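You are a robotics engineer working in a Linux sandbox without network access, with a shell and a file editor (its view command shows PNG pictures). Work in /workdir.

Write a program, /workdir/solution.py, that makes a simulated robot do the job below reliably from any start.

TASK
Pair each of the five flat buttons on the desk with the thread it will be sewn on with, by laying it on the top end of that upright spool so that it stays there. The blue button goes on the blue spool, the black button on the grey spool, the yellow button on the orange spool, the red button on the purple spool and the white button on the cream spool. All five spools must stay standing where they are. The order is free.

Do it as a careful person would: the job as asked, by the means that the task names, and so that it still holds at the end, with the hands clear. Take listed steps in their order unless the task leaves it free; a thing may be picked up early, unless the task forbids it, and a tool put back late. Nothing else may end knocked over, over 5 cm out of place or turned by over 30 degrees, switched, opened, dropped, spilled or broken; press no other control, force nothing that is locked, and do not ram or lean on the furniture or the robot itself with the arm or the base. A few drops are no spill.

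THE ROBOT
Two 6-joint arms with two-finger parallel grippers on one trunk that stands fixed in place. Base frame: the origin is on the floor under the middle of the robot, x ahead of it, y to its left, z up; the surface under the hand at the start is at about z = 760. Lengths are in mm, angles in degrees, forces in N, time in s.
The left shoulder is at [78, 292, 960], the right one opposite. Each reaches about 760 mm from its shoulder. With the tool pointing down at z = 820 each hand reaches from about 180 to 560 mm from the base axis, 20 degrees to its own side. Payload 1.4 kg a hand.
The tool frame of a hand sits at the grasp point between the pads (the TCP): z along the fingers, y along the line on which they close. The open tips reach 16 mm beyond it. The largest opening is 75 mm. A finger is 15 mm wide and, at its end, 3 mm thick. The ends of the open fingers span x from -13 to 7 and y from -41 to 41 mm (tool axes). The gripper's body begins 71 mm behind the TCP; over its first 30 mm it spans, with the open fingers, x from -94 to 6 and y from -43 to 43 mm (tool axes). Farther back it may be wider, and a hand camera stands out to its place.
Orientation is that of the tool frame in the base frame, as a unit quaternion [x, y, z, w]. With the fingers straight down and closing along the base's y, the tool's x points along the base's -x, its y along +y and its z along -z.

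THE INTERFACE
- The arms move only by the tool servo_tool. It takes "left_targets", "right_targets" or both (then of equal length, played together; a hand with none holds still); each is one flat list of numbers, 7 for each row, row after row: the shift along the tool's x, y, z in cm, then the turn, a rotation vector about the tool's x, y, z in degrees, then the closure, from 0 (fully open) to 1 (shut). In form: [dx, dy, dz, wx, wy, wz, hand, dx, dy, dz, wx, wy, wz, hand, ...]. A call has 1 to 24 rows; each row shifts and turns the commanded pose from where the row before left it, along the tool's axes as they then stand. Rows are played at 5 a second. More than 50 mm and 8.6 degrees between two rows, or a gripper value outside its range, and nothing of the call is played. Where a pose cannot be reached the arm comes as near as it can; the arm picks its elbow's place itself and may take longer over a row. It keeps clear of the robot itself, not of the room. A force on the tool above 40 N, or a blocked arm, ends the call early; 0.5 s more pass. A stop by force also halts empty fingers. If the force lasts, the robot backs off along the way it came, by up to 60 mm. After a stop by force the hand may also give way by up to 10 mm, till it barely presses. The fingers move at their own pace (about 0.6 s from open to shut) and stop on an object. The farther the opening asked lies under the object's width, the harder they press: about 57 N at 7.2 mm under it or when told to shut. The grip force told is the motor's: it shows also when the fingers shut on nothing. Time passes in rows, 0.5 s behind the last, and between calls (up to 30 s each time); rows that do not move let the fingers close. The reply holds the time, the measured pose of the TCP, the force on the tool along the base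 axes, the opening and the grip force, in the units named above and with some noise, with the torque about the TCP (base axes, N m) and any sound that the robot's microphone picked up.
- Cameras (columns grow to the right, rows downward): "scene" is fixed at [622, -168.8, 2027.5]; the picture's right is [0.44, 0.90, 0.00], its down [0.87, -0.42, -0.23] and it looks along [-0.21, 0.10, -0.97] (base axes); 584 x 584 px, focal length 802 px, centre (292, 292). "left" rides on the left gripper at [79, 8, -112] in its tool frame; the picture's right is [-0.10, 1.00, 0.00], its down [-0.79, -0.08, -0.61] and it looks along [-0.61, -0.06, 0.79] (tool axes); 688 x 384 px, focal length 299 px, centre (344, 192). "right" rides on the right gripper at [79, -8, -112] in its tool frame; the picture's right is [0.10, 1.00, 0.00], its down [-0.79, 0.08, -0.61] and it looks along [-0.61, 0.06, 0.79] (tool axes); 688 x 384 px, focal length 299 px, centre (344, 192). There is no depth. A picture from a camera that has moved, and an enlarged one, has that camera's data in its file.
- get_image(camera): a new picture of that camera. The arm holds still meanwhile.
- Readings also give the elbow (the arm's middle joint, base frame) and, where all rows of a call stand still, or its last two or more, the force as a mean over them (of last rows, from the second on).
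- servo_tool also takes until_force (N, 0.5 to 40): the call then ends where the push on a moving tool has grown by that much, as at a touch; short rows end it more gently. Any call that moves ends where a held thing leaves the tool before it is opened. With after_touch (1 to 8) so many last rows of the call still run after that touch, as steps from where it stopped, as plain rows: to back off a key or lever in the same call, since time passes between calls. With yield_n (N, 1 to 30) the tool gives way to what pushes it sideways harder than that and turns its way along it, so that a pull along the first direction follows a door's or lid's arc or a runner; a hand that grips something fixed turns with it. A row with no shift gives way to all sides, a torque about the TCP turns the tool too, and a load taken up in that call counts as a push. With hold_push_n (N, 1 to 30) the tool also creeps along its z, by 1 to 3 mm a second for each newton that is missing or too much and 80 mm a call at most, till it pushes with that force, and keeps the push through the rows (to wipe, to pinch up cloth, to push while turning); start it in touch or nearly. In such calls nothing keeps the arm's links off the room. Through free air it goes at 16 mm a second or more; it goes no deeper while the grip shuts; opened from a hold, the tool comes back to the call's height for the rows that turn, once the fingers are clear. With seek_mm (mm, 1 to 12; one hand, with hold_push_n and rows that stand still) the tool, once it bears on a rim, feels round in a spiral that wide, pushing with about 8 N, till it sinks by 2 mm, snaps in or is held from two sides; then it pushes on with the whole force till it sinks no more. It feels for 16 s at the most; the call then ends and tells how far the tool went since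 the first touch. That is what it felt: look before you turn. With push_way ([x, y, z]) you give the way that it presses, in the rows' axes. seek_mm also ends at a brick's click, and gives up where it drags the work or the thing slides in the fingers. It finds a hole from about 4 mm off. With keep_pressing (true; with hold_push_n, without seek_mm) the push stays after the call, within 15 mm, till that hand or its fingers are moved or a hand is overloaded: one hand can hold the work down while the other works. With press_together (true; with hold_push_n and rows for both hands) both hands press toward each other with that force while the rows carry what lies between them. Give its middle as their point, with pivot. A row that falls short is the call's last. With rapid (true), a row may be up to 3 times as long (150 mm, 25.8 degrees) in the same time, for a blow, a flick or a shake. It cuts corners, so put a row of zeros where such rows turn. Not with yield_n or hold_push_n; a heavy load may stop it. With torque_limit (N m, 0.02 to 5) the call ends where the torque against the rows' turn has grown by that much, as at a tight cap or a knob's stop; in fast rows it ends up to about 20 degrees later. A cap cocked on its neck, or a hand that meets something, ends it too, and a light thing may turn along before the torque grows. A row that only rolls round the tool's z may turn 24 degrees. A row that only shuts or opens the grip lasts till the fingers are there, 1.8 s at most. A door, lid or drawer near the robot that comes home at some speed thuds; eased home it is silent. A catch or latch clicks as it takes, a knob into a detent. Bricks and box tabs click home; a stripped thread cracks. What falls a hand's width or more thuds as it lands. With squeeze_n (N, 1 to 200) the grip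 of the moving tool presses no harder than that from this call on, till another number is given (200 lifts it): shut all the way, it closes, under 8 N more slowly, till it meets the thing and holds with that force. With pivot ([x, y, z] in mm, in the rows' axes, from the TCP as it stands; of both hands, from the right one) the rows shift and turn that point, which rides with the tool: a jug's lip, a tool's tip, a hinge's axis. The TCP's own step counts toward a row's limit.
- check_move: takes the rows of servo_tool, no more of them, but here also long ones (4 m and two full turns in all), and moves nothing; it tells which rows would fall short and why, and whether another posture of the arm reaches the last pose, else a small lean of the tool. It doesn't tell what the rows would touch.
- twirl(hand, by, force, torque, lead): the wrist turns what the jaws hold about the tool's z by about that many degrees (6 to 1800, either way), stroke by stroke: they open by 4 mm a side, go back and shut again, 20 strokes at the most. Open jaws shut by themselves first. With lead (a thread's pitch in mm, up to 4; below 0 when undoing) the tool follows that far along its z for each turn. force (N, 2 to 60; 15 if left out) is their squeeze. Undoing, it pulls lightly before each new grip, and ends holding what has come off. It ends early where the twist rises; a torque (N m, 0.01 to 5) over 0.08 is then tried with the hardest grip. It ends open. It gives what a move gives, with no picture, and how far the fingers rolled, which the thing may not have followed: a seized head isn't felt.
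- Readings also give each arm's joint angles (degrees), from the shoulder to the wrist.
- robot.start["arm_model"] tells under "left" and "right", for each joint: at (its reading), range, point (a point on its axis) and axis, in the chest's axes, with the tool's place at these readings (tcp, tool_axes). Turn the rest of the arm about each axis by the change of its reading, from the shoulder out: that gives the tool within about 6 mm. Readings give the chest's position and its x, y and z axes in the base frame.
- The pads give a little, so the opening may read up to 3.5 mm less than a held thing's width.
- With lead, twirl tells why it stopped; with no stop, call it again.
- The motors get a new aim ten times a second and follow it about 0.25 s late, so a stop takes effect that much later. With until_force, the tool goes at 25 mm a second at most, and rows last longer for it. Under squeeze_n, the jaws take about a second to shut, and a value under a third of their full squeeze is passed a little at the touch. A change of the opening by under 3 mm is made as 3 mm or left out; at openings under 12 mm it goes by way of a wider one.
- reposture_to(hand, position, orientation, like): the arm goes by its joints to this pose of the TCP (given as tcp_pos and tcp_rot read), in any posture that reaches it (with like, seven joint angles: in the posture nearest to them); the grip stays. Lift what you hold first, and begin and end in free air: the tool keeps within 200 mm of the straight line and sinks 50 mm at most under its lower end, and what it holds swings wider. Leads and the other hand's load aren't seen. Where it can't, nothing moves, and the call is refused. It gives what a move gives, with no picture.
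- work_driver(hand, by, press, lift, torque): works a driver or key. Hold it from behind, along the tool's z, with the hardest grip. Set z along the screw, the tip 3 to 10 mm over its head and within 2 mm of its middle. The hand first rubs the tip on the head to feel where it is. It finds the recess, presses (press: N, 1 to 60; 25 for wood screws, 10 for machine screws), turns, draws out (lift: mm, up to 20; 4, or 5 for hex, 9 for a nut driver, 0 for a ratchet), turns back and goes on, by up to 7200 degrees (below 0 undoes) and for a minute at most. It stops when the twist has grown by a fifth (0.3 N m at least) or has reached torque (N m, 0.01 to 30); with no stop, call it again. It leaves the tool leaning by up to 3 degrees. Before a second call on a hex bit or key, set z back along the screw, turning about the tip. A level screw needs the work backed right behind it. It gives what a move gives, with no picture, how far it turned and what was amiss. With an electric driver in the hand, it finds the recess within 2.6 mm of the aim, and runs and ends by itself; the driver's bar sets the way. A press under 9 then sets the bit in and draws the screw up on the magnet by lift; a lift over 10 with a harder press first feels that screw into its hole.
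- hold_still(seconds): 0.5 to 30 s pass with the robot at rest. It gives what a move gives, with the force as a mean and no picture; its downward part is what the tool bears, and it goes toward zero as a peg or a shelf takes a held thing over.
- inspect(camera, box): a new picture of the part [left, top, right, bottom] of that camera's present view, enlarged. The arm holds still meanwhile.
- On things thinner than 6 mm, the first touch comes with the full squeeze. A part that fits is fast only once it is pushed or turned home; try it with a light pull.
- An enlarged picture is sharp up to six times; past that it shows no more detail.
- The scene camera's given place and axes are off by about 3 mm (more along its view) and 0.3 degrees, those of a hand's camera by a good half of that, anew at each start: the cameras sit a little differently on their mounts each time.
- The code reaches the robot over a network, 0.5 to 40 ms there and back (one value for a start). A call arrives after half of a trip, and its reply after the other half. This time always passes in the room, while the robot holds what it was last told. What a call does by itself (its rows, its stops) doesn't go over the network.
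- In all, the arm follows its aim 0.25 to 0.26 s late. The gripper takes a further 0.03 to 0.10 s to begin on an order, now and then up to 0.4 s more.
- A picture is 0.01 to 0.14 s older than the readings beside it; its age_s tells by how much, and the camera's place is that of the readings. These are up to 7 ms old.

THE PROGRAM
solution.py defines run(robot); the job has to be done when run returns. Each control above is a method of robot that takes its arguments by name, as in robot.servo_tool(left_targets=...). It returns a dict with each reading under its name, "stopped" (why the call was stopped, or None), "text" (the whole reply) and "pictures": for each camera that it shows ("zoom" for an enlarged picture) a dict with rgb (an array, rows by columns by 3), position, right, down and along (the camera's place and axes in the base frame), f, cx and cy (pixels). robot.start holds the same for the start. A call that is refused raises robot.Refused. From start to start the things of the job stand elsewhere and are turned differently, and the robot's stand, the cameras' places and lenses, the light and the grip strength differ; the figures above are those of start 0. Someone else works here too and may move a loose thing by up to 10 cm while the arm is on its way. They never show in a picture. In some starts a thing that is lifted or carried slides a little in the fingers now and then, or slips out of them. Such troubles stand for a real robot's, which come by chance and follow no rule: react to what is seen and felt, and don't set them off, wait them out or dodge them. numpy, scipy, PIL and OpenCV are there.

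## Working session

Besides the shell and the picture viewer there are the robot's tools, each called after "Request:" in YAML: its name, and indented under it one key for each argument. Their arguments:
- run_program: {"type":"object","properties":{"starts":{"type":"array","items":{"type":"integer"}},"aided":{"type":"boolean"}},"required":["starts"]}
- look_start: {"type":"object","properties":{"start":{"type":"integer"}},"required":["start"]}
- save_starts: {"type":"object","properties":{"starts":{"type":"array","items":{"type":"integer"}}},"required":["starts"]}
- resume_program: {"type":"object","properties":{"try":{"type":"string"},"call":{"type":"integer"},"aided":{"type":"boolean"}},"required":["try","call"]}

Start 0 reads:
t: 0.0
left_tcp_pos: [363.4, 149.2, 931.9]
left_tcp_rot: [0.001, 1.0, -0.002, -0.004]
left_force: [-0.8, 0.7, 0.1]
left_ft_torque: [-0.04, 0.02, 0.0]
left_opening: 75.1
left_finger_force: 0.0
left_joint angles: [23.3, 24.5, 0.0, 85.7, 70.2, 89.7, 23.2]
left_elbow: [179.1, 249.0, 1200.1]
right_tcp_pos: [343.6, -196.7, 976.8]
right_tcp_rot: [0.001, 1.0, -0.002, 0.003]
right_force: [0.0, -0.2, 0.3]
right_ft_torque: [0.01, 0.01, -0.01]
right_opening: 75.1
right_finger_force: 0.0
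right_joint angles: [17.6, 15.4, 0.0, 87.8, 76.5, 90.3, 17.7]
right_elbow: [146.1, -273.1, 1215.1]
chest position: [0.1, -0.2, 959.9]
chest axes: [[1.0, -0.0002, 0.0], [0.0002, 1.0, 0.0], [0.0, 0.0, 1.0]]
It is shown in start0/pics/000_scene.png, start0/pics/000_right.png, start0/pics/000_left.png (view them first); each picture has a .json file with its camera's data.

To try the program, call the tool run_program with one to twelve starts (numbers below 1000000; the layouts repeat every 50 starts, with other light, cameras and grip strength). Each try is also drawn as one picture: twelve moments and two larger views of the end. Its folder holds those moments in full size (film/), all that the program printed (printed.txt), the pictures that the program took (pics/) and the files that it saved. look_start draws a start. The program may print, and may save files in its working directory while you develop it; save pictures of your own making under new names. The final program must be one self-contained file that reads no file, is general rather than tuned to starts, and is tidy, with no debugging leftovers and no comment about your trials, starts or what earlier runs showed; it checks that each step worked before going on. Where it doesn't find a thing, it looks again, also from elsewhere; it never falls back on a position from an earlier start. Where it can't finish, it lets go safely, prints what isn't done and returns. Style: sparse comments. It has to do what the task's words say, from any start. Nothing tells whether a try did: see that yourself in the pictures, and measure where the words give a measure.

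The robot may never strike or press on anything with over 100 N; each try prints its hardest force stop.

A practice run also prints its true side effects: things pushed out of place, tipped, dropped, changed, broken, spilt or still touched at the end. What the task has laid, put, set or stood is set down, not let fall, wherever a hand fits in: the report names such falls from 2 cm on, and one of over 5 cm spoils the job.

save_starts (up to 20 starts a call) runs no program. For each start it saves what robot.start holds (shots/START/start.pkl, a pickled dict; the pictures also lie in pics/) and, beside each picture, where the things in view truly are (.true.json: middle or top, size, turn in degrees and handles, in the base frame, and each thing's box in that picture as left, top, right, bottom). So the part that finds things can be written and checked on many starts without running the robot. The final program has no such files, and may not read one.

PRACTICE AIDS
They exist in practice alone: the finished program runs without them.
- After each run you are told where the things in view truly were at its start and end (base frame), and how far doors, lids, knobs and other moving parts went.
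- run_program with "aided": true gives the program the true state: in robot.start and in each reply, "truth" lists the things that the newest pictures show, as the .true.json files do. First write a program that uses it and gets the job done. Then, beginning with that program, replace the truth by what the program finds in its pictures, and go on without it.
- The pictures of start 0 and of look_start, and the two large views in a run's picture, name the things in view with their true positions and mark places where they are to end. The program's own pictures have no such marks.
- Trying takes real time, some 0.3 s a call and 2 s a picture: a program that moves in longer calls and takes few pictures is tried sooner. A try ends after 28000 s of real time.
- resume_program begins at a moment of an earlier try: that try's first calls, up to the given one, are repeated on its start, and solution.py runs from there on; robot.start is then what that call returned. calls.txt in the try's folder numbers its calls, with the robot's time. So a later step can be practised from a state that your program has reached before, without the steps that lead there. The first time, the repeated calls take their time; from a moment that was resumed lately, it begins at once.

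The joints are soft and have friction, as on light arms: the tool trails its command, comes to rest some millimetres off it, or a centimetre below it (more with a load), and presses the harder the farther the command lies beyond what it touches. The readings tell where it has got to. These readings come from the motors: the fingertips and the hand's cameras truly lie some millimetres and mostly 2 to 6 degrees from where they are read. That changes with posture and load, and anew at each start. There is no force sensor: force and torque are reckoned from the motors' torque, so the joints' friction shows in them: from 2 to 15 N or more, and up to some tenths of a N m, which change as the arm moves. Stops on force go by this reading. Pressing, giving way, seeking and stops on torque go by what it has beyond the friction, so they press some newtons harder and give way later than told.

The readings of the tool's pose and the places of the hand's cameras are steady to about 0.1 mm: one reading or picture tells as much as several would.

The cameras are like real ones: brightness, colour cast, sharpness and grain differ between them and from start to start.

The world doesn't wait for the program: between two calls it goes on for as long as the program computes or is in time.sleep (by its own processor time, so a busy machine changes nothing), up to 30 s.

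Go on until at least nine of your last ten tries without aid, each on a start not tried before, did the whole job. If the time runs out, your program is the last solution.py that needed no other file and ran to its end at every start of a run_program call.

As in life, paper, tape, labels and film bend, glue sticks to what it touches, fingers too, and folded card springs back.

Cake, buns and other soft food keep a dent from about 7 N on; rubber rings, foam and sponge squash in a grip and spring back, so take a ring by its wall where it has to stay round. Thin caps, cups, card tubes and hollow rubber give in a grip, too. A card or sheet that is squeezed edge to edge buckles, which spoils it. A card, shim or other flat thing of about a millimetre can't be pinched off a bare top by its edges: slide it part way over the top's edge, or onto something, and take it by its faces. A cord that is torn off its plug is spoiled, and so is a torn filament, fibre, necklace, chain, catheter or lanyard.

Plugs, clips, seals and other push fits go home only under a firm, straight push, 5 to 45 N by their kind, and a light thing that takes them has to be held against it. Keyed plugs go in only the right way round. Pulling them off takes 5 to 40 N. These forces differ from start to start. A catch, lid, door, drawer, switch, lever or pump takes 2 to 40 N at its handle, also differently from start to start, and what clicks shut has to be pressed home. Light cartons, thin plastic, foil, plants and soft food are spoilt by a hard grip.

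```bash
cd /workdir; ls -laR . | head -50; for f in start0/pics/*.json; do echo $f; cat $f; echo; done; python3 -V; nproc; free -g
```

```text
.:
total 16
drwxr-xr-x  4 agent agent 4096 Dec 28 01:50 .
drwxr-xr-x 22 root  root  4096 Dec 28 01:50 ..
drwxr-xr-x  2 agent agent 4096 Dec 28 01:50 pics
drwxr-xr-x  3 agent agent 4096 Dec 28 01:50 start0

./pics:
total 8
drwxr-xr-x 2 agent agent 4096 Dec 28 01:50 .
drwxr-xr-x 4 agent agent 4096 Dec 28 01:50 ..

./start0:
total 12
drwxr-xr-x 3 agent agent 4096 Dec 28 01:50 .
drwxr-xr-x 4 agent agent 4096 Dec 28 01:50 ..
drwxr-xr-x 2 agent agent 4096 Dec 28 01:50 pics

./start0/pics:
total 1148
drwxr-xr-x 2 agent agent   4096 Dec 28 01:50 .
drwxr-xr-x 3 agent agent   4096 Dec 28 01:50 ..
-rw-r--r-- 1 agent agent    197 Jan  1  1970 000_left.json
-rw-r--r-- 1 agent agent 395379 Jan  1  1970 000_left.png
-rw-r--r-- 1 agent agent    198 Jan  1  1970 000_right.json
-rw-r--r-- 1 agent agent 338356 Jan  1  1970 000_right.png
-rw-r--r-- 1 agent agent    195 Jan  1  1970 000_scene.json
-rw-r--r-- 1 agent agent 414555 Jan  1  1970 000_scene.png
start0/pics/000_left.json
{"position": [285.3, 157.9, 1044.9], "right": [0.0994, 0.995, -0.0035], "down": [0.7934, -0.0772, 0.6038], "along": [0.6006, -0.0628, -0.7971], "f": 298.9, "cx": 344.0, "cy": 192.0, "age_s": 0.026}
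start0/pics/000_right.json
{"position": [263.3, -203.5, 1087.7], "right": [-0.0965, 0.9953, -0.0033], "down": [0.7843, 0.0781, 0.6154], "along": [0.6128, 0.0569, -0.7882], "f": 298.9, "cx": 344.0, "cy": 192.0, "age_s": 0.041}
start0/pics/000_scene.json
{"position": [622.0, -168.8, 2027.5], "right": [0.4368, 0.8996, 0.0], "down": [0.8745, -0.4246, -0.2345], "along": [-0.211, 0.1024, -0.9721], "f": 802.3, "cx": 292.0, "cy": 292.0, "age_s": 0.041}
Python 3.13.15
2
               total        used        free      shared  buff/cache   available
Mem:               3           0           3           0           0           3
Swap:              0           0           0
```

View /workdir/start0/pics/000_scene.png

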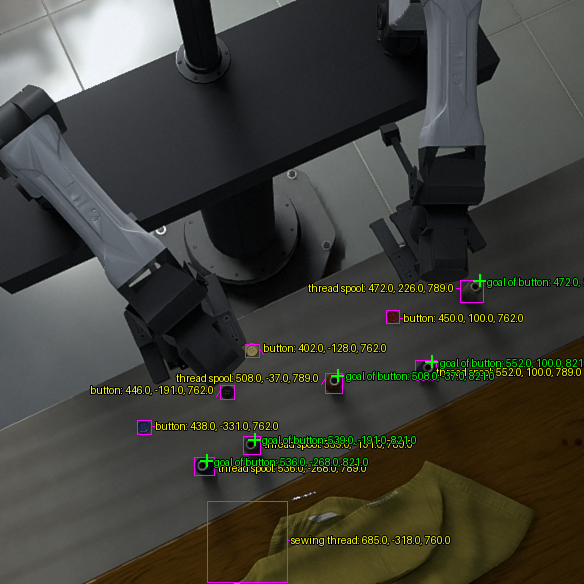

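View /workdir/start0/pics/000_right.png

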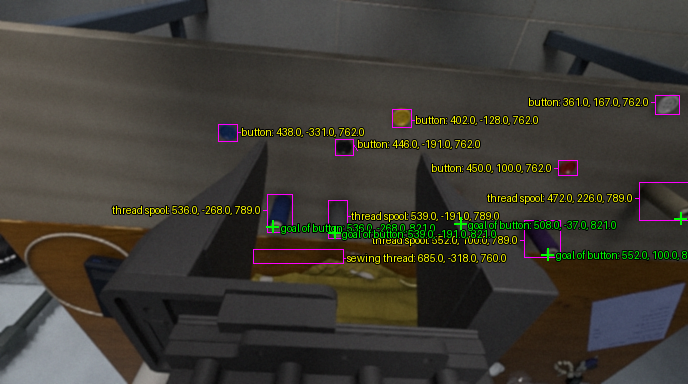

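View /workdir/start0/pics/000_left.png

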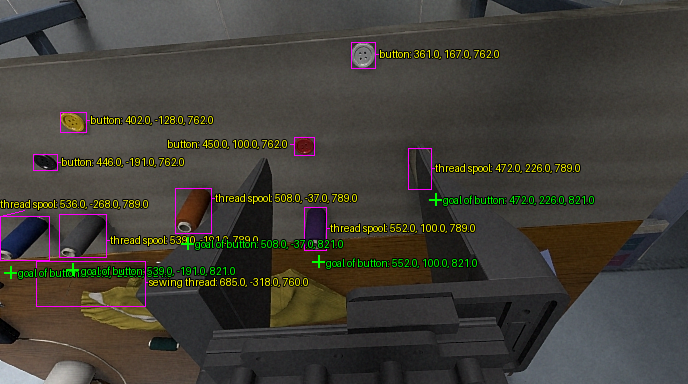

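Request:
save_starts:
  starts: [0,1,2,3,4,5,6,7,8,9,10,11,12,13,14,15,16,17,18,19]

```text
shots/0: start.pkl, pics/000_scene.true.json, pics/000_right.true.json, pics/000_left.true.json
shots/1: start.pkl, pics/000_scene.true.json, pics/000_right.true.json, pics/000_left.true.json
shots/2: start.pkl, pics/000_scene.true.json, pics/000_right.true.json, pics/000_left.true.json
shots/3: start.pkl, pics/000_scene.true.json, pics/000_right.true.json, pics/000_left.true.json
shots/4: start.pkl, pics/000_scene.true.json, pics/000_right.true.json, pics/000_left.true.json
shots/5: start.pkl, pics/000_scene.true.json, pics/000_right.true.json, pics/000_left.true.json
shots/6: start.pkl, pics/000_scene.true.json, pics/000_right.true.json, pics/000_left.true.json
shots/7: start.pkl, pics/000_scene.true.json, pics/000_right.true.json, pics/000_left.true.json
shots/8: start.pkl, pics/000_scene.true.json, pics/000_right.true.json, pics/000_left.true.json
shots/9: start.pkl, pics/000_scene.true.json, pics/000_right.true.json, pics/000_left.true.json
shots/10: start.pkl, pics/000_scene.true.json, pics/000_right.true.json, pics/000_left.true.json
shots/11: start.pkl, pics/000_scene.true.json, pics/000_right.true.json, pics/000_left.true.json
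shots/12: start.pkl, pics/000_scene.true.json, pics/000_right.true.json, pics/000_left.true.json
shots/13: start.pkl, pics/000_scene.true.json, pics/000_right.true.json, pics/000_left.true.json
shots/14: start.pkl, pics/000_scene.true.json, pics/000_right.true.json, pics/000_left.true.json
shots/15: start.pkl, pics/000_scene.true.json, pics/000_right.true.json, pics/000_left.true.json
shots/16: start.pkl, pics/000_scene.true.json, pics/000_right.true.json, pics/000_left.true.json
shots/17: start.pkl, pics/000_scene.true.json, pics/000_right.true.json, pics/000_left.true.json
shots/18: start.pkl, pics/000_scene.true.json, pics/000_right.true.json, pics/000_left.true.json
shots/19: start.pkl, pics/000_scene.true.json, pics/000_right.true.json, pics/000_left.true.json
```

```bash
cd /workdir; ls -R shots/0; cat shots/0/pics/000_scene.true.json; echo; cat shots/0/pics/000_left.true.json; python3 -c "
import pickle,pprint
d=pickle.load(open('shots/0/start.pkl','rb'))
for k,v in d.items():
    if k=='pictures':
        for c,p in v.items(): print(c,{a:(b if a!='rgb' else b.shape) for a,b in p.items()})
    else: print(k); pprint.pprint(v,width=200)
"; pip list 2>/dev/null
```

```text
shots/0:
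pics
start.pkl

shots/0/pics:
000_left.json
000_left.png
000_left.true.json
000_right.json
000_right.png
000_right.true.json
000_scene.json
000_scene.png
000_scene.true.json
{"time_s": 0.0, "things": [{"name": "button", "centre": [438.0, -331.0, 762.0], "size": [22.0, 21.0, 4.0], "yaw": -103.0, "tilt": 0, "foot_top_z": [760.0, 764.0], "box": [137, 420, 151, 434]}, {"name": "thread spool", "centre": [536.0, -268.0, 789.0], "size": [25.0, 25.0, 58.0], "yaw": -69.0, "tilt": 0, "foot_top_z": [760.0, 818.0], "box": [194, 457, 214, 475]}, {"name": "button", "centre": [446.0, -191.0, 762.0], "size": [22.0, 21.0, 4.0], "yaw": -121.0, "tilt": 0, "foot_top_z": [760.0, 764.0], "box": [220, 385, 234, 399]}, {"name": "thread spool", "centre": [539.0, -191.0, 789.0], "size": [25.0, 25.0, 58.0], "yaw": -43.0, "tilt": 0, "foot_top_z": [760.0, 818.0], "box": [243, 436, 260, 454]}, {"name": "button", "centre": [402.0, -128.0, 762.0], "size": [22.0, 21.0, 4.0], "yaw": -85.0, "tilt": 0, "foot_top_z": [760.0, 764.0], "box": [245, 344, 259, 357]}, {"name": "thread spool", "centre": [508.0, -37.0, 789.0], "size": [25.0, 25.0, 58.0], "yaw": -31.0, "tilt": 0, "foot_top_z": [760.0, 818.0], "box": [325, 373, 342, 393]}, {"name": "button", "centre": [450.0, 100.0, 762.0], "size": [22.0, 21.0, 4.0], "yaw": -90.0, "tilt": 0, "foot_top_z": [760.0, 764.0], "box": [386, 310, 399, 323]}, {"name": "thread spool", "centre": [552.0, 100.0, 789.0], "size": [25.0, 25.0, 58.0], "yaw": -23.0, "tilt": 0, "foot_top_z": [760.0, 818.0], "box": [415, 360, 436, 380]}, {"name": "button", "centre": [361.0, 167.0, 762.0], "size": [22.0, 21.0, 4.0], "yaw": -175.0, "tilt": 0, "foot_top_z": [760.0, 764.0]}, {"name": "thread spool", "centre": [472.0, 226.0, 789.0], "size": [25.0, 25.0, 58.0], "yaw": -86.0, "tilt": 0, "foot_top_z":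 [760.0, 818.0], "box": [460, 280, 483, 302]}, {"name": "sewing thread", "centre": [685.0, -318.0, 760.0], "corners": [[743.0, -459.0, 760.0], [637.0, -174.0, 760.0], [637.0, -174.0, 760.0], [743.0, -459.0, 760.0]], "top_z": 760.0, "box": [207, 501, 287, 582]}]}
{"time_s": 0.0, "things": [{"name": "button", "centre": [438.0, -331.0, 762.0], "size": [22.0, 21.0, 4.0], "yaw": -103.0, "tilt": 0, "foot_top_z": [760.0, 764.0]}, {"name": "thread spool", "centre": [536.0, -268.0, 789.0], "size": [25.0, 25.0, 58.0], "yaw": -69.0, "tilt": 0, "foot_top_z": [760.0, 818.0], "box": [0, 216, 49, 260]}, {"name": "button", "centre": [446.0, -191.0, 762.0], "size": [22.0, 21.0, 4.0], "yaw": -121.0, "tilt": 0, "foot_top_z": [760.0, 764.0], "box": [33, 154, 57, 170]}, {"name": "thread spool", "centre": [539.0, -191.0, 789.0], "size": [25.0, 25.0, 58.0], "yaw": -43.0, "tilt": 0, "foot_top_z": [760.0, 818.0], "box": [59, 214, 106, 257]}, {"name": "button", "centre": [402.0, -128.0, 762.0], "size": [22.0, 21.0, 4.0], "yaw": -85.0, "tilt": 0, "foot_top_z": [760.0, 764.0], "box": [60, 112, 86, 132]}, {"name": "thread spool", "centre": [508.0, -37.0, 789.0], "size": [25.0, 25.0, 58.0], "yaw": -31.0, "tilt": 0, "foot_top_z": [760.0, 818.0], "box": [175, 188, 211, 233]}, {"name": "button", "centre": [450.0, 100.0, 762.0], "size": [22.0, 21.0, 4.0], "yaw": -90.0, "tilt": 0, "foot_top_z": [760.0, 764.0], "box": [294, 137, 314, 155]}, {"name": "thread spool", "centre": [552.0, 100.0, 789.0], "size": [25.0, 25.0, 58.0], "yaw": -23.0, "tilt": 0, "foot_top_z": [760.0, 818.0], "box": [304, 207, 326, 250]}, {"name": "button", "centre": [361.0, 167.0, 762.0], "size": [22.0, 21.0, 4.0], "yaw": -175.0, "tilt": 0, "foot_top_z": [760.0, 764.0], "box": [351, 42, 375, 68]}, {"name": "thread spool", "centre": [472.0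, 226.0, 789.0], "size": [25.0, 25.0, 58.0], "yaw": -86.0, "tilt": 0, "foot_top_z": [760.0, 818.0], "box": [408, 148, 431, 189]}, {"name": "sewing thread", "centre": [685.0, -318.0, 760.0], "corners": [[743.0, -459.0, 760.0], [637.0, -174.0, 760.0], [637.0, -174.0, 760.0], [743.0, -459.0, 760.0]], "top_z": 760.0, "box": [36, 261, 145, 306]}]}stopped
None
text
('t: 0.0\n'
 'left_tcp_pos: [363.4, 149.2, 931.9]\n'
 'left_tcp_rot: [0.001, 1.0, -0.002, -0.004]\n'
 'left_force: [-0.8, 0.7, 0.1]\n'
 'left_ft_torque: [-0.04, 0.02, 0.0]\n'
 'left_opening: 75.1\n'
 'left_finger_force: 0.0\n'
 'left_joint angles: [23.3, 24.5, 0.0, 85.7, 70.2, 89.7, 23.2]\n'
 'left_elbow: [179.1, 249.0, 1200.1]\n'
 'right_tcp_pos: [343.6, -196.7, 976.8]\n'
 'right_tcp_rot: [0.001, 1.0, -0.002, 0.003]\n'
 'right_force: [0.0, -0.2, 0.3]\n'
 'right_ft_torque: [0.01, 0.01, -0.01]\n'
 'right_opening: 75.1\n'
 'right_finger_force: 0.0\n'
 'right_joint angles: [17.6, 15.4, 0.0, 87.8, 76.5, 90.3, 17.7]\n'
 'right_elbow: [146.1, -273.1, 1215.1]\n'
 'chest position: [0.1, -0.2, 959.9]\n'
 'chest axes: [[1.0, -0.0002, 0.0], [0.0002, 1.0, 0.0], [0.0, 0.0, 1.0]]')
t
0.0
left_tcp_pos
[363.4, 149.2, 931.9]
left_tcp_rot
[0.001, 1.0, -0.002, -0.004]
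left_force
[-0.8, 0.7, 0.1]
left_ft_torque
[-0.04, 0.02, 0.0]
left_opening
75.1
left_finger_force
0.0
left_joint angles
[23.3, 24.5, 0.0, 85.7, 70.2, 89.7, 23.2]
left_elbow
[179.1, 249.0, 1200.1]
right_tcp_pos
[343.6, -196.7, 976.8]
right_tcp_rot
[0.001, 1.0, -0.002, 0.003]
right_force
[0.0, -0.2, 0.3]
right_ft_torque
[0.01, 0.01, -0.01]
right_opening
75.1
right_finger_force
0.0
right_joint angles
[17.6, 15.4, 0.0, 87.8, 76.5, 90.3, 17.7]
right_elbow
[146.1, -273.1, 1215.1]
chest position
[0.1, -0.2, 959.9]
chest axes
[[1.0, -0.0002, 0.0], [0.0002, 1.0, 0.0], [0.0, 0.0, 1.0]]
scene {'position': array([ 622. , -168.8, 2027.5]), 'right': array([0.4368, 0.8996, 0.    ]), 'down': array([ 0.8745, -0.4246, -0.2345]), 'along': array([-0.211 ,  0.1024, -0.9721]), 'f': 802.3, 'cx': 292.0, 'cy': 292.0, 'age_s': 0.041, 'rgb': (584, 584, 3)}
right {'position': array([ 263.3, -203.5, 1087.7]), 'right': array([-0.0965,  0.9953, -0.0033]), 'down': array([0.7843, 0.0781, 0.6154]), 'along': array([ 0.6128,  0.0569, -0.7882]), 'f': 298.9, 'cx': 344.0, 'cy': 192.0, 'age_s': 0.041, 'rgb': (384, 688, 3)}
left {'position': array([ 285.3,  157.9, 1044.9]), 'right': array([ 0.0994,  0.995 , -0.0035]), 'down': array([ 0.7934, -0.0772,  0.6038]), 'along': array([ 0.6006, -0.0628, -0.7971]), 'f': 298.9, 'cx': 344.0, 'cy': 192.0, 'age_s': 0.026, 'rgb': (384, 688, 3)}
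arm_model
{'left': {'at': [23.33, 24.5, 0.0, 85.69, 70.17, 89.67, 23.24],
          'axis': [[0.0, 0.0, -1.0], [0.3961, 0.9182, 0.0], [0.0, 0.0, 0.0], [0.3961, 0.9182, 0.0], [0.3961, 0.9182, 0.0], [0.9182, -0.3961, -0.0062], [0.008, 0.0029, 1.0]],
          'point': [[60.0, 300.0, -40.9], [78.4, 292.1, 0.0], [78.4, 292.1, 0.0], [178.9, 248.7, 240.2], [409.0, 149.4, 212.0], [444.9, 134.0, 137.7], [408.3, 149.5, 102.7]],
          'range': [[-148.0, 173.0], [-88.0, 118.0], [0.0, 0.0], [2.0, 175.0], [-88.0, 88.0], [2.0, 178.0], [-118.0, 118.0]],
          'slides': [False, False, False, False, False, False, False],
          'tcp': [363.3, 149.2, -27.9],
          'tool_axes': [[-1.0, 0.0017, 0.008], [0.0017, 1.0, -0.0029], [-0.008, -0.0029, -1.0]]},
 'right': {'at': [17.65, 15.36, 0.0, 87.77, 76.54, 90.3, 17.69],
           'axis': [[0.0, 0.0, 1.0], [-0.3032, 0.9529, 0.0], [0.0, 0.0, 0.0], [-0.3032, 0.9529, 0.0], [-0.3032, 0.9529, 0.0], [-0.9529, -0.3032, -0.0057], [0.0071, -0.0032, -1.0]],
           'point': [[60.0, -300.0, -40.9], [79.1, -293.9, 0.0], [79.1, -293.9, 0.0], [145.7, -272.7, 254.6], [386.1, -196.2, 257.3], [424.1, -184.2, 183.6], [386.7, -196.2, 148.0]],
           'range': [[-148.0, 173.0], [-88.0, 118.0], [0.0, 0.0], [2.0, 175.0], [-88.0, 88.0], [2.0, 178.0], [-118.0, 118.0]],
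           'slides': [False, False, False, False, False, False, False],
           'tcp': [343.7, -196.6, 16.7],
           'tool_axes': [[-1.0, 0.0007, -0.0071], [0.0007, 1.0, -0.0032], [0.0071, -0.0032, -1.0]]}}
```

Request:
save_starts:
  starts: [20,21,22,23,24,25,26,27,28,29]

```text
shots/20: start.pkl, pics/000_scene.true.json, pics/000_right.true.json, pics/000_left.true.json
shots/21: start.pkl, pics/000_scene.true.json, pics/000_right.true.json, pics/000_left.true.json
shots/22: start.pkl, pics/000_scene.true.json, pics/000_right.true.json, pics/000_left.true.json
shots/23: start.pkl, pics/000_scene.true.json, pics/000_right.true.json, pics/000_left.true.json
shots/24: start.pkl, pics/000_scene.true.json, pics/000_right.true.json, pics/000_left.true.json
shots/25: start.pkl, pics/000_scene.true.json, pics/000_right.true.json, pics/000_left.true.json
shots/26: start.pkl, pics/000_scene.true.json, pics/000_right.true.json, pics/000_left.true.json
shots/27: start.pkl, pics/000_scene.true.json, pics/000_right.true.json, pics/000_left.true.json
shots/28: start.pkl, pics/000_scene.true.json, pics/000_right.true.json, pics/000_left.true.json
shots/29: start.pkl, pics/000_scene.true.json, pics/000_right.true.json, pics/000_left.true.json
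```

```bash
cd /workdir; cat > show.py <<'E'
import pickle,json,numpy as np,cv2
for s in range(30):
    d=pickle.load(open(f'shots/{s}/start.pkl','rb'))
    T={}
    for c in ('scene','left','right'):
        for t in json.load(open(f'shots/{s}/pics/000_{c}.true.json'))['things']:
            T[(t['name'],tuple(t['centre']))]=t
    print(s,'L',d['left_tcp_pos'],'R',d['right_tcp_pos'],'chest',d['chest position'],d['chest axes'][0],'cam',d['pictures']['scene']['position'],d['pictures']['scene']['f'],d['pictures']['left']['f'])
    for n in sorted(set(k[0] for k in T)):
        print('    ',n,[ (tuple(int(x) for x in t['centre']),tuple(int(x) for x in t.get('size',[]))) for k,t in T.items() if k[0]==n])
E
python3 show.py
```

```text
0 L [363.4, 149.2, 931.9] R [343.6, -196.7, 976.8] chest [0.1, -0.2, 959.9] [1.0, -0.0002, 0.0] cam [ 622.  -168.8 2027.5] 802.3 298.9
     button [((438, -331, 762), (22, 21, 4)), ((446, -191, 762), (22, 21, 4)), ((402, -128, 762), (22, 21, 4)), ((450, 100, 762), (22, 21, 4)), ((361, 167, 762), (22, 21, 4))]
     sewing thread [((685, -318, 760), ())]
     thread spool [((536, -268, 789), (25, 25, 58)), ((539, -191, 789), (25, 25, 58)), ((508, -37, 789), (25, 25, 58)), ((552, 100, 789), (25, 25, 58)), ((472, 226, 789), (25, 25, 58))]
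1 L [261.5, 75.9, 1009.5] R [258.7, -469.2, 966.1] chest [0.0, 0.2, 960.1] [1.0, 0.0, 0.0] cam [ 600.8  -89.8 1763.5] 561.5 298.9
     button [((517, -255, 762), (22, 21, 4)), ((368, -188, 762), (22, 21, 4)), ((463, -99, 762), (22, 21, 4)), ((355, 83, 762), (22, 21, 4)), ((429, 266, 762), (22, 21, 4))]
     thread spool [((557, -251, 789), (25, 25, 58)), ((540, -162, 789), (25, 25, 58)), ((584, -59, 789), (25, 25, 58)), ((535, 97, 789), (25, 25, 58)), ((553, 192, 789), (25, 25, 58))]
2 L [305.1, 137.1, 1015.3] R [312.3, -119.1, 963.8] chest [0.0, -0.0, 960.1] [1.0, -0.0002, 0.0] cam [ 585.8   89.3 1663.8] 630.4 298.9
     button [((438, -200, 762), (22, 21, 4)), ((447, -116, 762), (22, 21, 4)), ((443, -36, 762), (22, 21, 4)), ((381, 156, 762), (22, 21, 4)), ((339, 297, 762), (22, 21, 4))]
     sewing thread [((635, -268, 760), ())]
     thread spool [((497, -212, 789), (25, 25, 58)), ((509, -154, 789), (25, 25, 58)), ((494, 1, 789), (25, 25, 58)), ((504, 149, 789), (25, 25, 58)), ((497, 268, 789), (25, 25, 58))]
3 L [257.7, 86.1, 1014.8] R [364.8, -273.7, 931.6] chest [-0.0, -0.0, 960.1] [1.0, -0.0002, 0.0] cam [ 537.8 -288.4 1661.1] 625.2 298.9
     button [((474, -359, 762), (22, 21, 4)), ((491, -233, 762), (22, 21, 4)), ((487, -155, 762), (22, 21, 4)), ((416, 15, 762), (22, 21, 4)), ((476, 169, 762), (22, 21, 4))]
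     sewing thread [((685, -368, 760), ())]
     thread spool [((582, -303, 789), (25, 25, 58)), ((551, -177, 789), (25, 25, 58)), ((581, -76, 789), (25, 25, 58)), ((517, 47, 789), (25, 25, 58)), ((536, 129, 789), (25, 25, 58))]
     wrist strap [((676, -530, 762), ())]
4 L [285.8, 174.1, 997.4] R [270.1, -455.4, 961.0] chest [-0.1, -0.2, 960.1] [1.0, -0.0002, 0.0] cam [ 455.    47.8 1754.3] 605.7 298.9
     button [((444, -210, 762), (22, 21, 4)), ((410, -140, 762), (22, 21, 4)), ((415, -67, 762), (22, 21, 4)), ((402, 118, 762), (22, 21, 4)), ((433, 271, 762), (22, 21, 4))]
     thread spool [((479, -231, 789), (25, 25, 58)), ((468, -107, 789), (25, 25, 58)), ((499, -37, 789), (25, 25, 58)), ((475, 148, 789), (25, 25, 58)), ((466, 226, 789), (25, 25, 58))]
     wrist strap [((626, -430, 762), ())]
5 L [265.7, 66.0, 967.4] R [285.7, -174.9, 1022.6] chest [0.0, -0.1, 960.2] [1.0, -0.0002, 0.0] cam [ 479.6  -11.  1699.1] 569.4 298.9
     button [((384, -339, 762), (22, 21, 4)), ((372, -179, 762), (22, 21, 4)), ((376, -146, 762), (22, 21, 4)), ((322, 102, 762), (22, 21, 4)), ((348, 197, 762), (22, 21, 4))]
     thread spool [((460, -300, 789), (25, 25, 58)), ((438, -220, 789), (25, 25, 58)), ((488, -39, 789), (25, 25, 58)), ((507, 102, 789), (25, 25, 58)), ((510, 170, 789), (25, 25, 58))]
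6 L [272.4, 30.0, 931.8] R [314.7, -241.5, 990.0] chest [0.0, 0.1, 960.1] [1.0, -0.0002, 0.0] cam [ 681.   -62.  2000.6] 802.3 298.9
     button [((350, -347, 762), (22, 21, 4)), ((449, -202, 762), (22, 21, 4)), ((446, -141, 762), (22, 21, 4)), ((450, 100, 762), (22, 21, 4)), ((432, 175, 762), (22, 21, 4))]
     sewing thread [((635, -318, 760), ())]
     thread spool [((465, -276, 789), (25, 25, 58)), ((498, -232, 789), (25, 25, 58)), ((545, -180, 789), (25, 25, 58)), ((481, 76, 789), (25, 25, 58)), ((488, 181, 789), (25, 25, 58))]
     wrist strap [((626, -480, 762), ())]
7 L [306.2, 131.5, 1007.6] R [318.2, -97.8, 931.8] chest [-0.1, -0.1, 960.1] [1.0, 0.0, 0.0] cam [ 624.3  -96.1 1675.2] 635.2 298.9
     button [((356, -203, 762), (22, 21, 4)), ((419, -115, 762), (22, 21, 4)), ((468, -62, 762), (22, 21, 4)), ((477, 144, 762), (22, 21, 4)), ((484, 325, 762), (22, 21, 4))]
     sewing thread [((685, -268, 760), ())]
     thread spool [((545, -197, 789), (25, 25, 58)), ((529, -90, 789), (25, 25, 58)), ((541, 13, 789), (25, 25, 58)), ((565, 177, 789), (25, 25, 58)), ((535, 246, 789), (25, 25, 58))]
8 L [266.0, 57.1, 984.8] R [336.0, -209.2, 962.8] chest [0.1, 0.0, 960.0] [1.0, -0.0002, 0.0] cam [ 587.7  132.1 1648.5] 578.5 298.9
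     button [((457, -296, 762), (22, 21, 4)), ((413, -179, 762), (22, 21, 4)), ((437, -106, 762), (22, 21, 4)), ((494, 69, 762), (22, 21, 4)), ((462, 228, 762), (22, 21, 4))]
     sewing thread [((685, -318, 760), ())]
     thread spool [((578, -213, 789), (25, 25, 58)), ((558, -135, 789), (25, 25, 58)), ((580, -63, 789), (25, 25, 58)), ((543, 92, 789), (25, 25, 58)), ((518, 206, 789), (25, 25, 58))]
9 L [320.9, 76.9, 931.1] R [315.0, -239.4, 1016.4] chest [0.1, -0.0, 960.0] [1.0, -0.0002, 0.0] cam [ 772.3   59.1 1963.1] 802.3 298.9
     button [((324, -286, 762), (22, 21, 4)), ((350, -173, 762), (22, 21, 4)), ((402, -151, 762), (22, 21, 4)), ((392, 60, 762), (22, 21, 4)), ((315, 211, 762), (22, 21, 4))]
     sewing thread [((635, -318, 760), ())]
     thread spool [((479, -292, 789), (25, 25, 58)), ((486, -204, 789), (25, 25, 58)), ((539, -112, 789), (25, 25, 58)), ((502, 69, 789), (25, 25, 58)), ((484, 207, 789), (25, 25, 58))]
10 L [360.1, 158.8, 931.8] R [248.1, -480.3, 988.7] chest [-0.2, -0.1, 959.8] [1.0, 0.0, 0.0] cam [ 456.7 -254.9 1750.6] 646.8 298.9
     button [((433, -279, 762), (22, 21, 4)), ((434, -183, 762), (22, 21, 4)), ((400, -100, 762), (22, 21, 4)), ((356, 98, 762), (22, 21, 4)), ((374, 164, 762), (22, 21, 4))]
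     thread spool [((510, -260, 789), (25, 25, 58)), ((472, -121, 789), (25, 25, 58)), ((555, -14, 789), (25, 25, 58)), ((500, 80, 789), (25, 25, 58)), ((492, 225, 789), (25, 25, 58))]
     wrist strap [((626, -480, 762), ())]
11 L [266.5, 65.2, 972.9] R [355.4, -172.8, 954.0] chest [0.0, -0.0, 960.0] [1.0, -0.0002, 0.0] cam [ 471.5  244.  2030.8] 802.3 298.9
     button [((301, -269, 762), (22, 21, 4)), ((375, -166, 762), (22, 21, 4)), ((313, -108, 762), (22, 21, 4)), ((292, 105, 762), (22, 21, 4)), ((348, 278, 762), (22, 21, 4))]
     pair of shorts [((667, -96, 766), ())]
     sewing thread [((585, -318, 760), ())]
     thread spool [((476, -248, 789), (25, 25, 58)), ((486, -158, 789), (25, 25, 58)), ((498, -69, 789), (25, 25, 58)), ((398, 134, 789), (25, 25, 58)), ((412, 249, 789), (25, 25, 58))]
     wrist strap [((576, -480, 762), ())]
12 L [369.5, 140.3, 932.5] R [260.5, -466.6, 964.4] chest [-0.2, 0.1, 960.1] [1.0, -0.0002, 0.0] cam [  47.6 -264.2 1727. ] 730.4 298.9
     button [((337, -227, 762), (22, 21, 4)), ((376, -136, 762), (22, 21, 4)), ((397, -67, 762), (22, 21, 4)), ((299, 138, 762), (22, 21, 4)), ((294, 287, 762), (22, 21, 4))]
     charging cable plug [((625, -448, 763), (11, 6, 30))]
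     pair of shorts [((667, -46, 766), ())]
     power bank [((661, -515, 772), (72, 24, 162))]
     sewing thread [((585, -268, 760), ())]
     thread spool [((420, -240, 789), (25, 25, 58)), ((432, -167, 789), (25, 25, 58)), ((483, 25, 789), (25, 25, 58)), ((433, 115, 789), (25, 25, 58)), ((443, 199, 789), (25, 25, 58))]
     threaded needle [((540, -103, 760), (1, 1, 44))]
     wrist strap [((576, -430, 762), ())]
13 L [265.1, 65.2, 991.6] R [332.3, -211.2, 930.9] chest [-0.0, 0.1, 960.0] [1.0, -0.0002, 0.0] cam [ 528.2  126.5 1645.2] 574.7 298.9
     button [((402, -295, 762), (22, 21, 4)), ((355, -235, 762), (22, 21, 4)), ((420, -148, 762), (22, 21, 4)), ((394, 39, 762), (22, 21, 4)), ((348, 156, 762), (22, 21, 4))]
     pair of shorts [((717, -146, 766), ())]
     sewing thread [((635, -368, 760), ())]
     thread spool [((494, -273, 789), (25, 25, 58)), ((448, -183, 789), (25, 25, 58)), ((513, -109, 789), (25, 25, 58)), ((515, 71, 789), (25, 25, 58)), ((451, 179, 789), (25, 25, 58))]
14 L [310.8, 120.0, 957.0] R [303.9, -139.8, 992.1] chest [0.1, -0.1, 960.0] [1.0, 0.0, 0.0] cam [ 543.1  -47.5 1675.6] 663.8 298.9
     button [((353, -307, 762), (22, 21, 4)), ((459, -176, 762), (22, 21, 4)), ((412, -90, 762), (22, 21, 4)), ((450, 87, 762), (22, 21, 4)), ((412, 236, 762), (22, 21, 4))]
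     sewing thread [((635, -318, 760), ())]
     thread spool [((522, -243, 789), (25, 25, 58)), ((520, -188, 789), (25, 25, 58)), ((498, -35, 789), (25, 25, 58)), ((510, 90, 789), (25, 25, 58)), ((513, 144, 789), (25, 25, 58))]
15 L [272.8, 20.4, 932.4] R [330.7, -296.2, 1007.7] chest [0.1, 0.1, 960.0] [1.0, -0.0002, 0.0] cam [ 355.9  215.8 2061.9] 802.3 298.9
     button [((372, -347, 762), (22, 21, 4)), ((387, -247, 762), (22, 21, 4)), ((442, -199, 762), (22, 21, 4)), ((318, 28, 762), (22, 21, 4)), ((468, 115, 762), (22, 21, 4))]
     sewing thread [((635, -368, 760), ())]
     thread spool [((508, -352, 789), (25, 25, 58)), ((487, -232, 789), (25, 25, 58)), ((543, -149, 789), (25, 25, 58)), ((515, 38, 789), (25, 25, 58)), ((504, 175, 789), (25, 25, 58))]
     wrist strap [((626, -530, 762), ())]
16 L [293.6, 160.8, 984.3] R [264.1, -462.0, 960.5] chest [0.0, 0.0, 959.8] [1.0, -0.0002, 0.0] cam [ 534.9   94.7 1754.1] 669.3 298.9
     button [((471, -196, 762), (22, 21, 4)), ((397, -89, 762), (22, 21, 4)), ((450, -50, 762), (22, 21, 4)), ((455, 165, 762), (22, 21, 4)), ((494, 254, 762), (22, 21, 4))]
     thread spool [((550, -217, 789), (25, 25, 58)), ((530, -87, 789), (25, 25, 58)), ((584, 50, 789), (25, 25, 58)), ((517, 176, 789), (25, 25, 58)), ((520, 284, 789), (25, 25, 58))]
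17 L [271.5, 28.9, 931.7] R [313.5, -241.2, 931.2] chest [0.1, 0.1, 960.1] [1.0, -0.0002, 0.0] cam [  99.8  207.2 2020.1] 802.3 298.9
     button [((314, -326, 762), (22, 21, 4)), ((410, -239, 762), (22, 21, 4)), ((329, -148, 762), (22, 21, 4)), ((433, 43, 762), (22, 21, 4)), ((406, 191, 762), (22, 21, 4))]
     sewing thread [((635, -368, 760), ())]
     thread spool [((521, -301, 789), (25, 25, 58)), ((513, -197, 789), (25, 25, 58)), ((542, -80, 789), (25, 25, 58)), ((533, 49, 789), (25, 25, 58)), ((456, 169, 789), (25, 25, 58))]
18 L [264.9, 66.0, 984.8] R [359.8, -166.6, 931.5] chest [0.0, 0.0, 960.0] [1.0, -0.0002, 0.0] cam [ 390.4  226.  2027.9] 802.3 298.9
     button [((282, -302, 762), (22, 21, 4)), ((337, -192, 762), (22, 21, 4)), ((389, -107, 762), (22, 21, 4)), ((319, 85, 762), (22, 21, 4)), ((414, 192, 762), (22, 21, 4))]
     pair of shorts [((667, -96, 766), ())]
     sewing thread [((585, -318, 760), ())]
     thread spool [((467, -254, 789), (25, 25, 58)), ((444, -149, 789), (25, 25, 58)), ((510, -73, 789), (25, 25, 58)), ((454, 103, 789), (25, 25, 58)), ((474, 202, 789), (25, 25, 58))]
     wrist strap [((576, -480, 762), ())]
19 L [269.4, 42.0, 954.9] R [231.7, -495.7, 998.9] chest [-0.0, -0.1, 960.1] [1.0, -0.0002, 0.0] cam [ 331.3  -38.9 2102.9] 796.9 298.9
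     button [((421, -342, 762), (22, 21, 4)), ((441, -219, 762), (22, 21, 4)), ((462, -153, 762), (22, 21, 4)), ((396, 93, 762), (22, 21, 4)), ((447, 204, 762), (22, 21, 4))]
     thread spool [((531, -284, 789), (25, 25, 58)), ((504, -209, 789), (25, 25, 58)), ((567, -72, 789), (25, 25, 58)), ((483, 12, 789), (25, 25, 58)), ((579, 120, 789), (25, 25, 58))]
20 L [355.9, 171.3, 931.7] R [295.5, -155.8, 977.0] chest [0.3, 0.1, 960.1] [1.0, -0.0002, 0.0] cam [ 439.1   14.8 2068.6] 802.3 298.9
     button [((431, -235, 762), (22, 21, 4)), ((432, -115, 762), (22, 21, 4)), ((310, -94, 762), (22, 21, 4)), ((397, 159, 762), (22, 21, 4)), ((306, 269, 762), (22, 21, 4))]
     sewing thread [((635, -268, 760), ())]
     thread spool [((494, -222, 789), (25, 25, 58)), ((467, -159, 789), (25, 25, 58)), ((490, 14, 789), (25, 25, 58)), ((485, 95, 789), (25, 25, 58)), ((457, 291, 789), (25, 25, 58))]
21 L [268.1, 56.3, 997.1] R [282.9, -176.1, 1011.2] chest [0.2, -0.0, 959.9] [1.0, -0.0002, 0.0] cam [ 404.5  100.9 1704. ] 558.4 298.9
     button [((420, -283, 762), (22, 21, 4)), ((317, -186, 762), (22, 21, 4)), ((432, -129, 762), (22, 21, 4)), ((451, 119, 762), (22, 21, 4)), ((421, 223, 762), (22, 21, 4))]
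     thread spool [((499, -284, 789), (25, 25, 58)), ((483, -212, 789), (25, 25, 58)), ((564, -109, 789), (25, 25, 58)), ((521, 87, 789), (25, 25, 58)), ((518, 228, 789), (25, 25, 58))]
22 L [305.2, 132.9, 965.7] R [305.8, -133.2, 974.4] chest [0.1, 0.1, 960.0] [1.0, -0.0002, 0.0] cam [ 603.6   91.5 2012.4] 802.3 298.9
     button [((275, -224, 762), (22, 21, 4)), ((330, -127, 762), (22, 21, 4)), ((297, -47, 762), (22, 21, 4)), ((326, 149, 762), (22, 21, 4)), ((308, 249, 762), (22, 21, 4))]
     pair of shorts [((667, -46, 766), ())]
     sewing thread [((585, -268, 760), ())]
     thread spool [((386, -241, 789), (25, 25, 58)), ((404, -162, 789), (25, 25, 58)), ((468, -3, 789), (25, 25, 58)), ((451, 191, 789), (25, 25, 58)), ((415, 286, 789), (25, 25, 58))]
23 L [319.7, 101.1, 931.4] R [396.2, -191.0, 930.0] chest [-0.0, 0.2, 959.9] [1.0, -0.0002, 0.0] cam [ 714.3   97.  2006.2] 802.3 298.9
     button [((481, -218, 762), (22, 21, 4)), ((405, -133, 762), (22, 21, 4)), ((428, -48, 762), (22, 21, 4)), ((421, 178, 762), (22, 21, 4)), ((450, 312, 762), (22, 21, 4))]
     charging cable plug [((725, -448, 763), (11, 6, 30))]
     pair of shorts [((767, -46, 766), ())]
     sewing thread [((685, -268, 760), ())]
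     thread spool [((543, -199, 789), (25, 25, 58)), ((510, -75, 789), (25, 25, 58)), ((583, 19, 789), (25, 25, 58)), ((553, 137, 789), (25, 25, 58)), ((504, 313, 789), (25, 25, 58))]
     wrist strap [((676, -430, 762), ())]
24 L [272.7, 30.8, 932.1] R [306.6, -248.2, 991.7] chest [-0.1, 0.1, 960.2] [1.0, 0.0, 0.0] cam [ 554.2   44.7 1671.3] 653.8 298.9
     button [((411, -352, 762), (22, 21, 4)), ((376, -229, 762), (22, 21, 4)), ((424, -150, 762), (22, 21, 4)), ((447, 44, 762), (22, 21, 4)), ((471, 193, 762), (22, 21, 4))]
     sewing thread [((635, -368, 760), ())]
     thread spool [((522, -265, 789), (25, 25, 58)), ((491, -190, 789), (25, 25, 58)), ((538, -159, 789), (25, 25, 58)), ((500, 30, 789), (25, 25, 58)), ((515, 76, 789), (25, 25, 58))]
25 L [271.3, 22.4, 969.1] R [293.5, -263.4, 1003.3] chest [-0.0, 0.1, 960.0] [1.0, 0.0, 0.0] cam [ 452.2  108.1 1686.9] 596.1 298.9
     button [((426, -359, 762), (22, 21, 4)), ((421, -243, 762), (22, 21, 4)), ((369, -163, 762), (22, 21, 4)), ((476, 33, 762), (22, 21, 4)), ((407, 102, 762), (22, 21, 4))]
     thread spool [((535, -318, 789), (25, 25, 58)), ((528, -225, 789), (25, 25, 58)), ((530, -115, 789), (25, 25, 58)), ((533, 24, 789), (25, 25, 58)), ((500, 165, 789), (25, 25, 58))]
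26 L [310.7, 120.0, 960.8] R [340.1, -203.1, 959.8] chest [-0.0, 0.0, 960.0] [1.0, -0.0002, 0.0] cam [ 573.2  -44.5 2029.6] 802.3 298.9
     button [((407, -289, 762), (22, 21, 4)), ((426, -198, 762), (22, 21, 4)), ((439, -114, 762), (22, 21, 4)), ((392, 71, 762), (22, 21, 4)), ((434, 197, 762), (22, 21, 4))]
     sewing thread [((685, -318, 760), ())]
     thread spool [((547, -267, 789), (25, 25, 58)), ((533, -138, 789), (25, 25, 58)), ((581, -17, 789), (25, 25, 58)), ((534, 150, 789), (25, 25, 58)), ((505, 220, 789), (25, 25, 58))]
27 L [319.8, 90.4, 931.5] R [325.2, -224.6, 1003.2] chest [0.0, -0.1, 960.0] [1.0, -0.0002, 0.0] cam [ 309.7  244.9 2027.1] 802.3 298.9
     button [((359, -327, 762), (22, 21, 4)), ((393, -193, 762), (22, 21, 4)), ((432, -139, 762), (22, 21, 4)), ((343, 85, 762), (22, 21, 4)), ((413, 226, 762), (22, 21, 4))]
     sewing thread [((635, -318, 760), ())]
     thread spool [((515, -251, 789), (25, 25, 58)), ((461, -166, 789), (25, 25, 58)), ((514, -68, 789), (25, 25, 58)), ((449, 21, 789), (25, 25, 58)), ((515, 190, 789), (25, 25, 58))]
28 L [322.5, 89.0, 932.0] R [355.8, -167.8, 931.4] chest [-0.2, 0.1, 959.9] [1.0, -0.0002, 0.0] cam [ 682.    20.4 2028.7] 802.3 298.9
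     button [((340, -292, 762), (22, 21, 4)), ((414, -158, 762), (22, 21, 4)), ((383, -106, 762), (22, 21, 4)), ((349, 136, 762), (22, 21, 4)), ((432, 259, 762), (22, 21, 4))]
     pair of shorts [((717, -96, 766), ())]
     sewing thread [((635, -318, 760), ())]
     thread spool [((487, -285, 789), (25, 25, 58)), ((526, -148, 789), (25, 25, 58)), ((547, -32, 789), (25, 25, 58)), ((488, 87, 789), (25, 25, 58)), ((561, 225, 789), (25, 25, 58))]
     wrist strap [((626, -480, 762), ())]
29 L [270.8, 42.4, 972.0] R [287.0, -172.1, 1001.2] chest [-0.1, -0.1, 959.8] [1.0, -0.0002, 0.0] cam [ 551.1   34.4 2042.6] 802.3 298.9
     button [((369, -292, 762), (22, 21, 4)), ((383, -206, 762), (22, 21, 4)), ((352, -104, 762), (22, 21, 4)), ((334, 64, 762), (22, 21, 4)), ((439, 212, 762), (22, 21, 4))]
     sewing thread [((635, -318, 760), ())]
     thread spool [((477, -310, 789), (25, 25, 58)), ((498, -185, 789), (25, 25, 58)), ((545, -105, 789), (25, 25, 58)), ((498, 126, 789), (25, 25, 58)), ((470, 213, 789), (25, 25, 58))]
```

```bash
cd /workdir; mkdir -p v; cat > mont.py <<'E'
import pickle,json,numpy as np,cv2
for g in range(5):
    ims=[]
    for s in range(g*6,g*6+6):
        d=pickle.load(open(f'shots/{s}/start.pkl','rb'))
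        im=d['pictures']['scene']['rgb'][:,:,::-1].copy()
        cv2.putText(im,str(s),(5,25),0,1,(0,255,0),2)
        ims.append(im)
    cv2.imwrite(f'v/scene{g}.png',np.vstack([np.hstack(ims[:3]),np.hstack(ims[3:])]))
E
python3 mont.py
```

```text
(no output)
```

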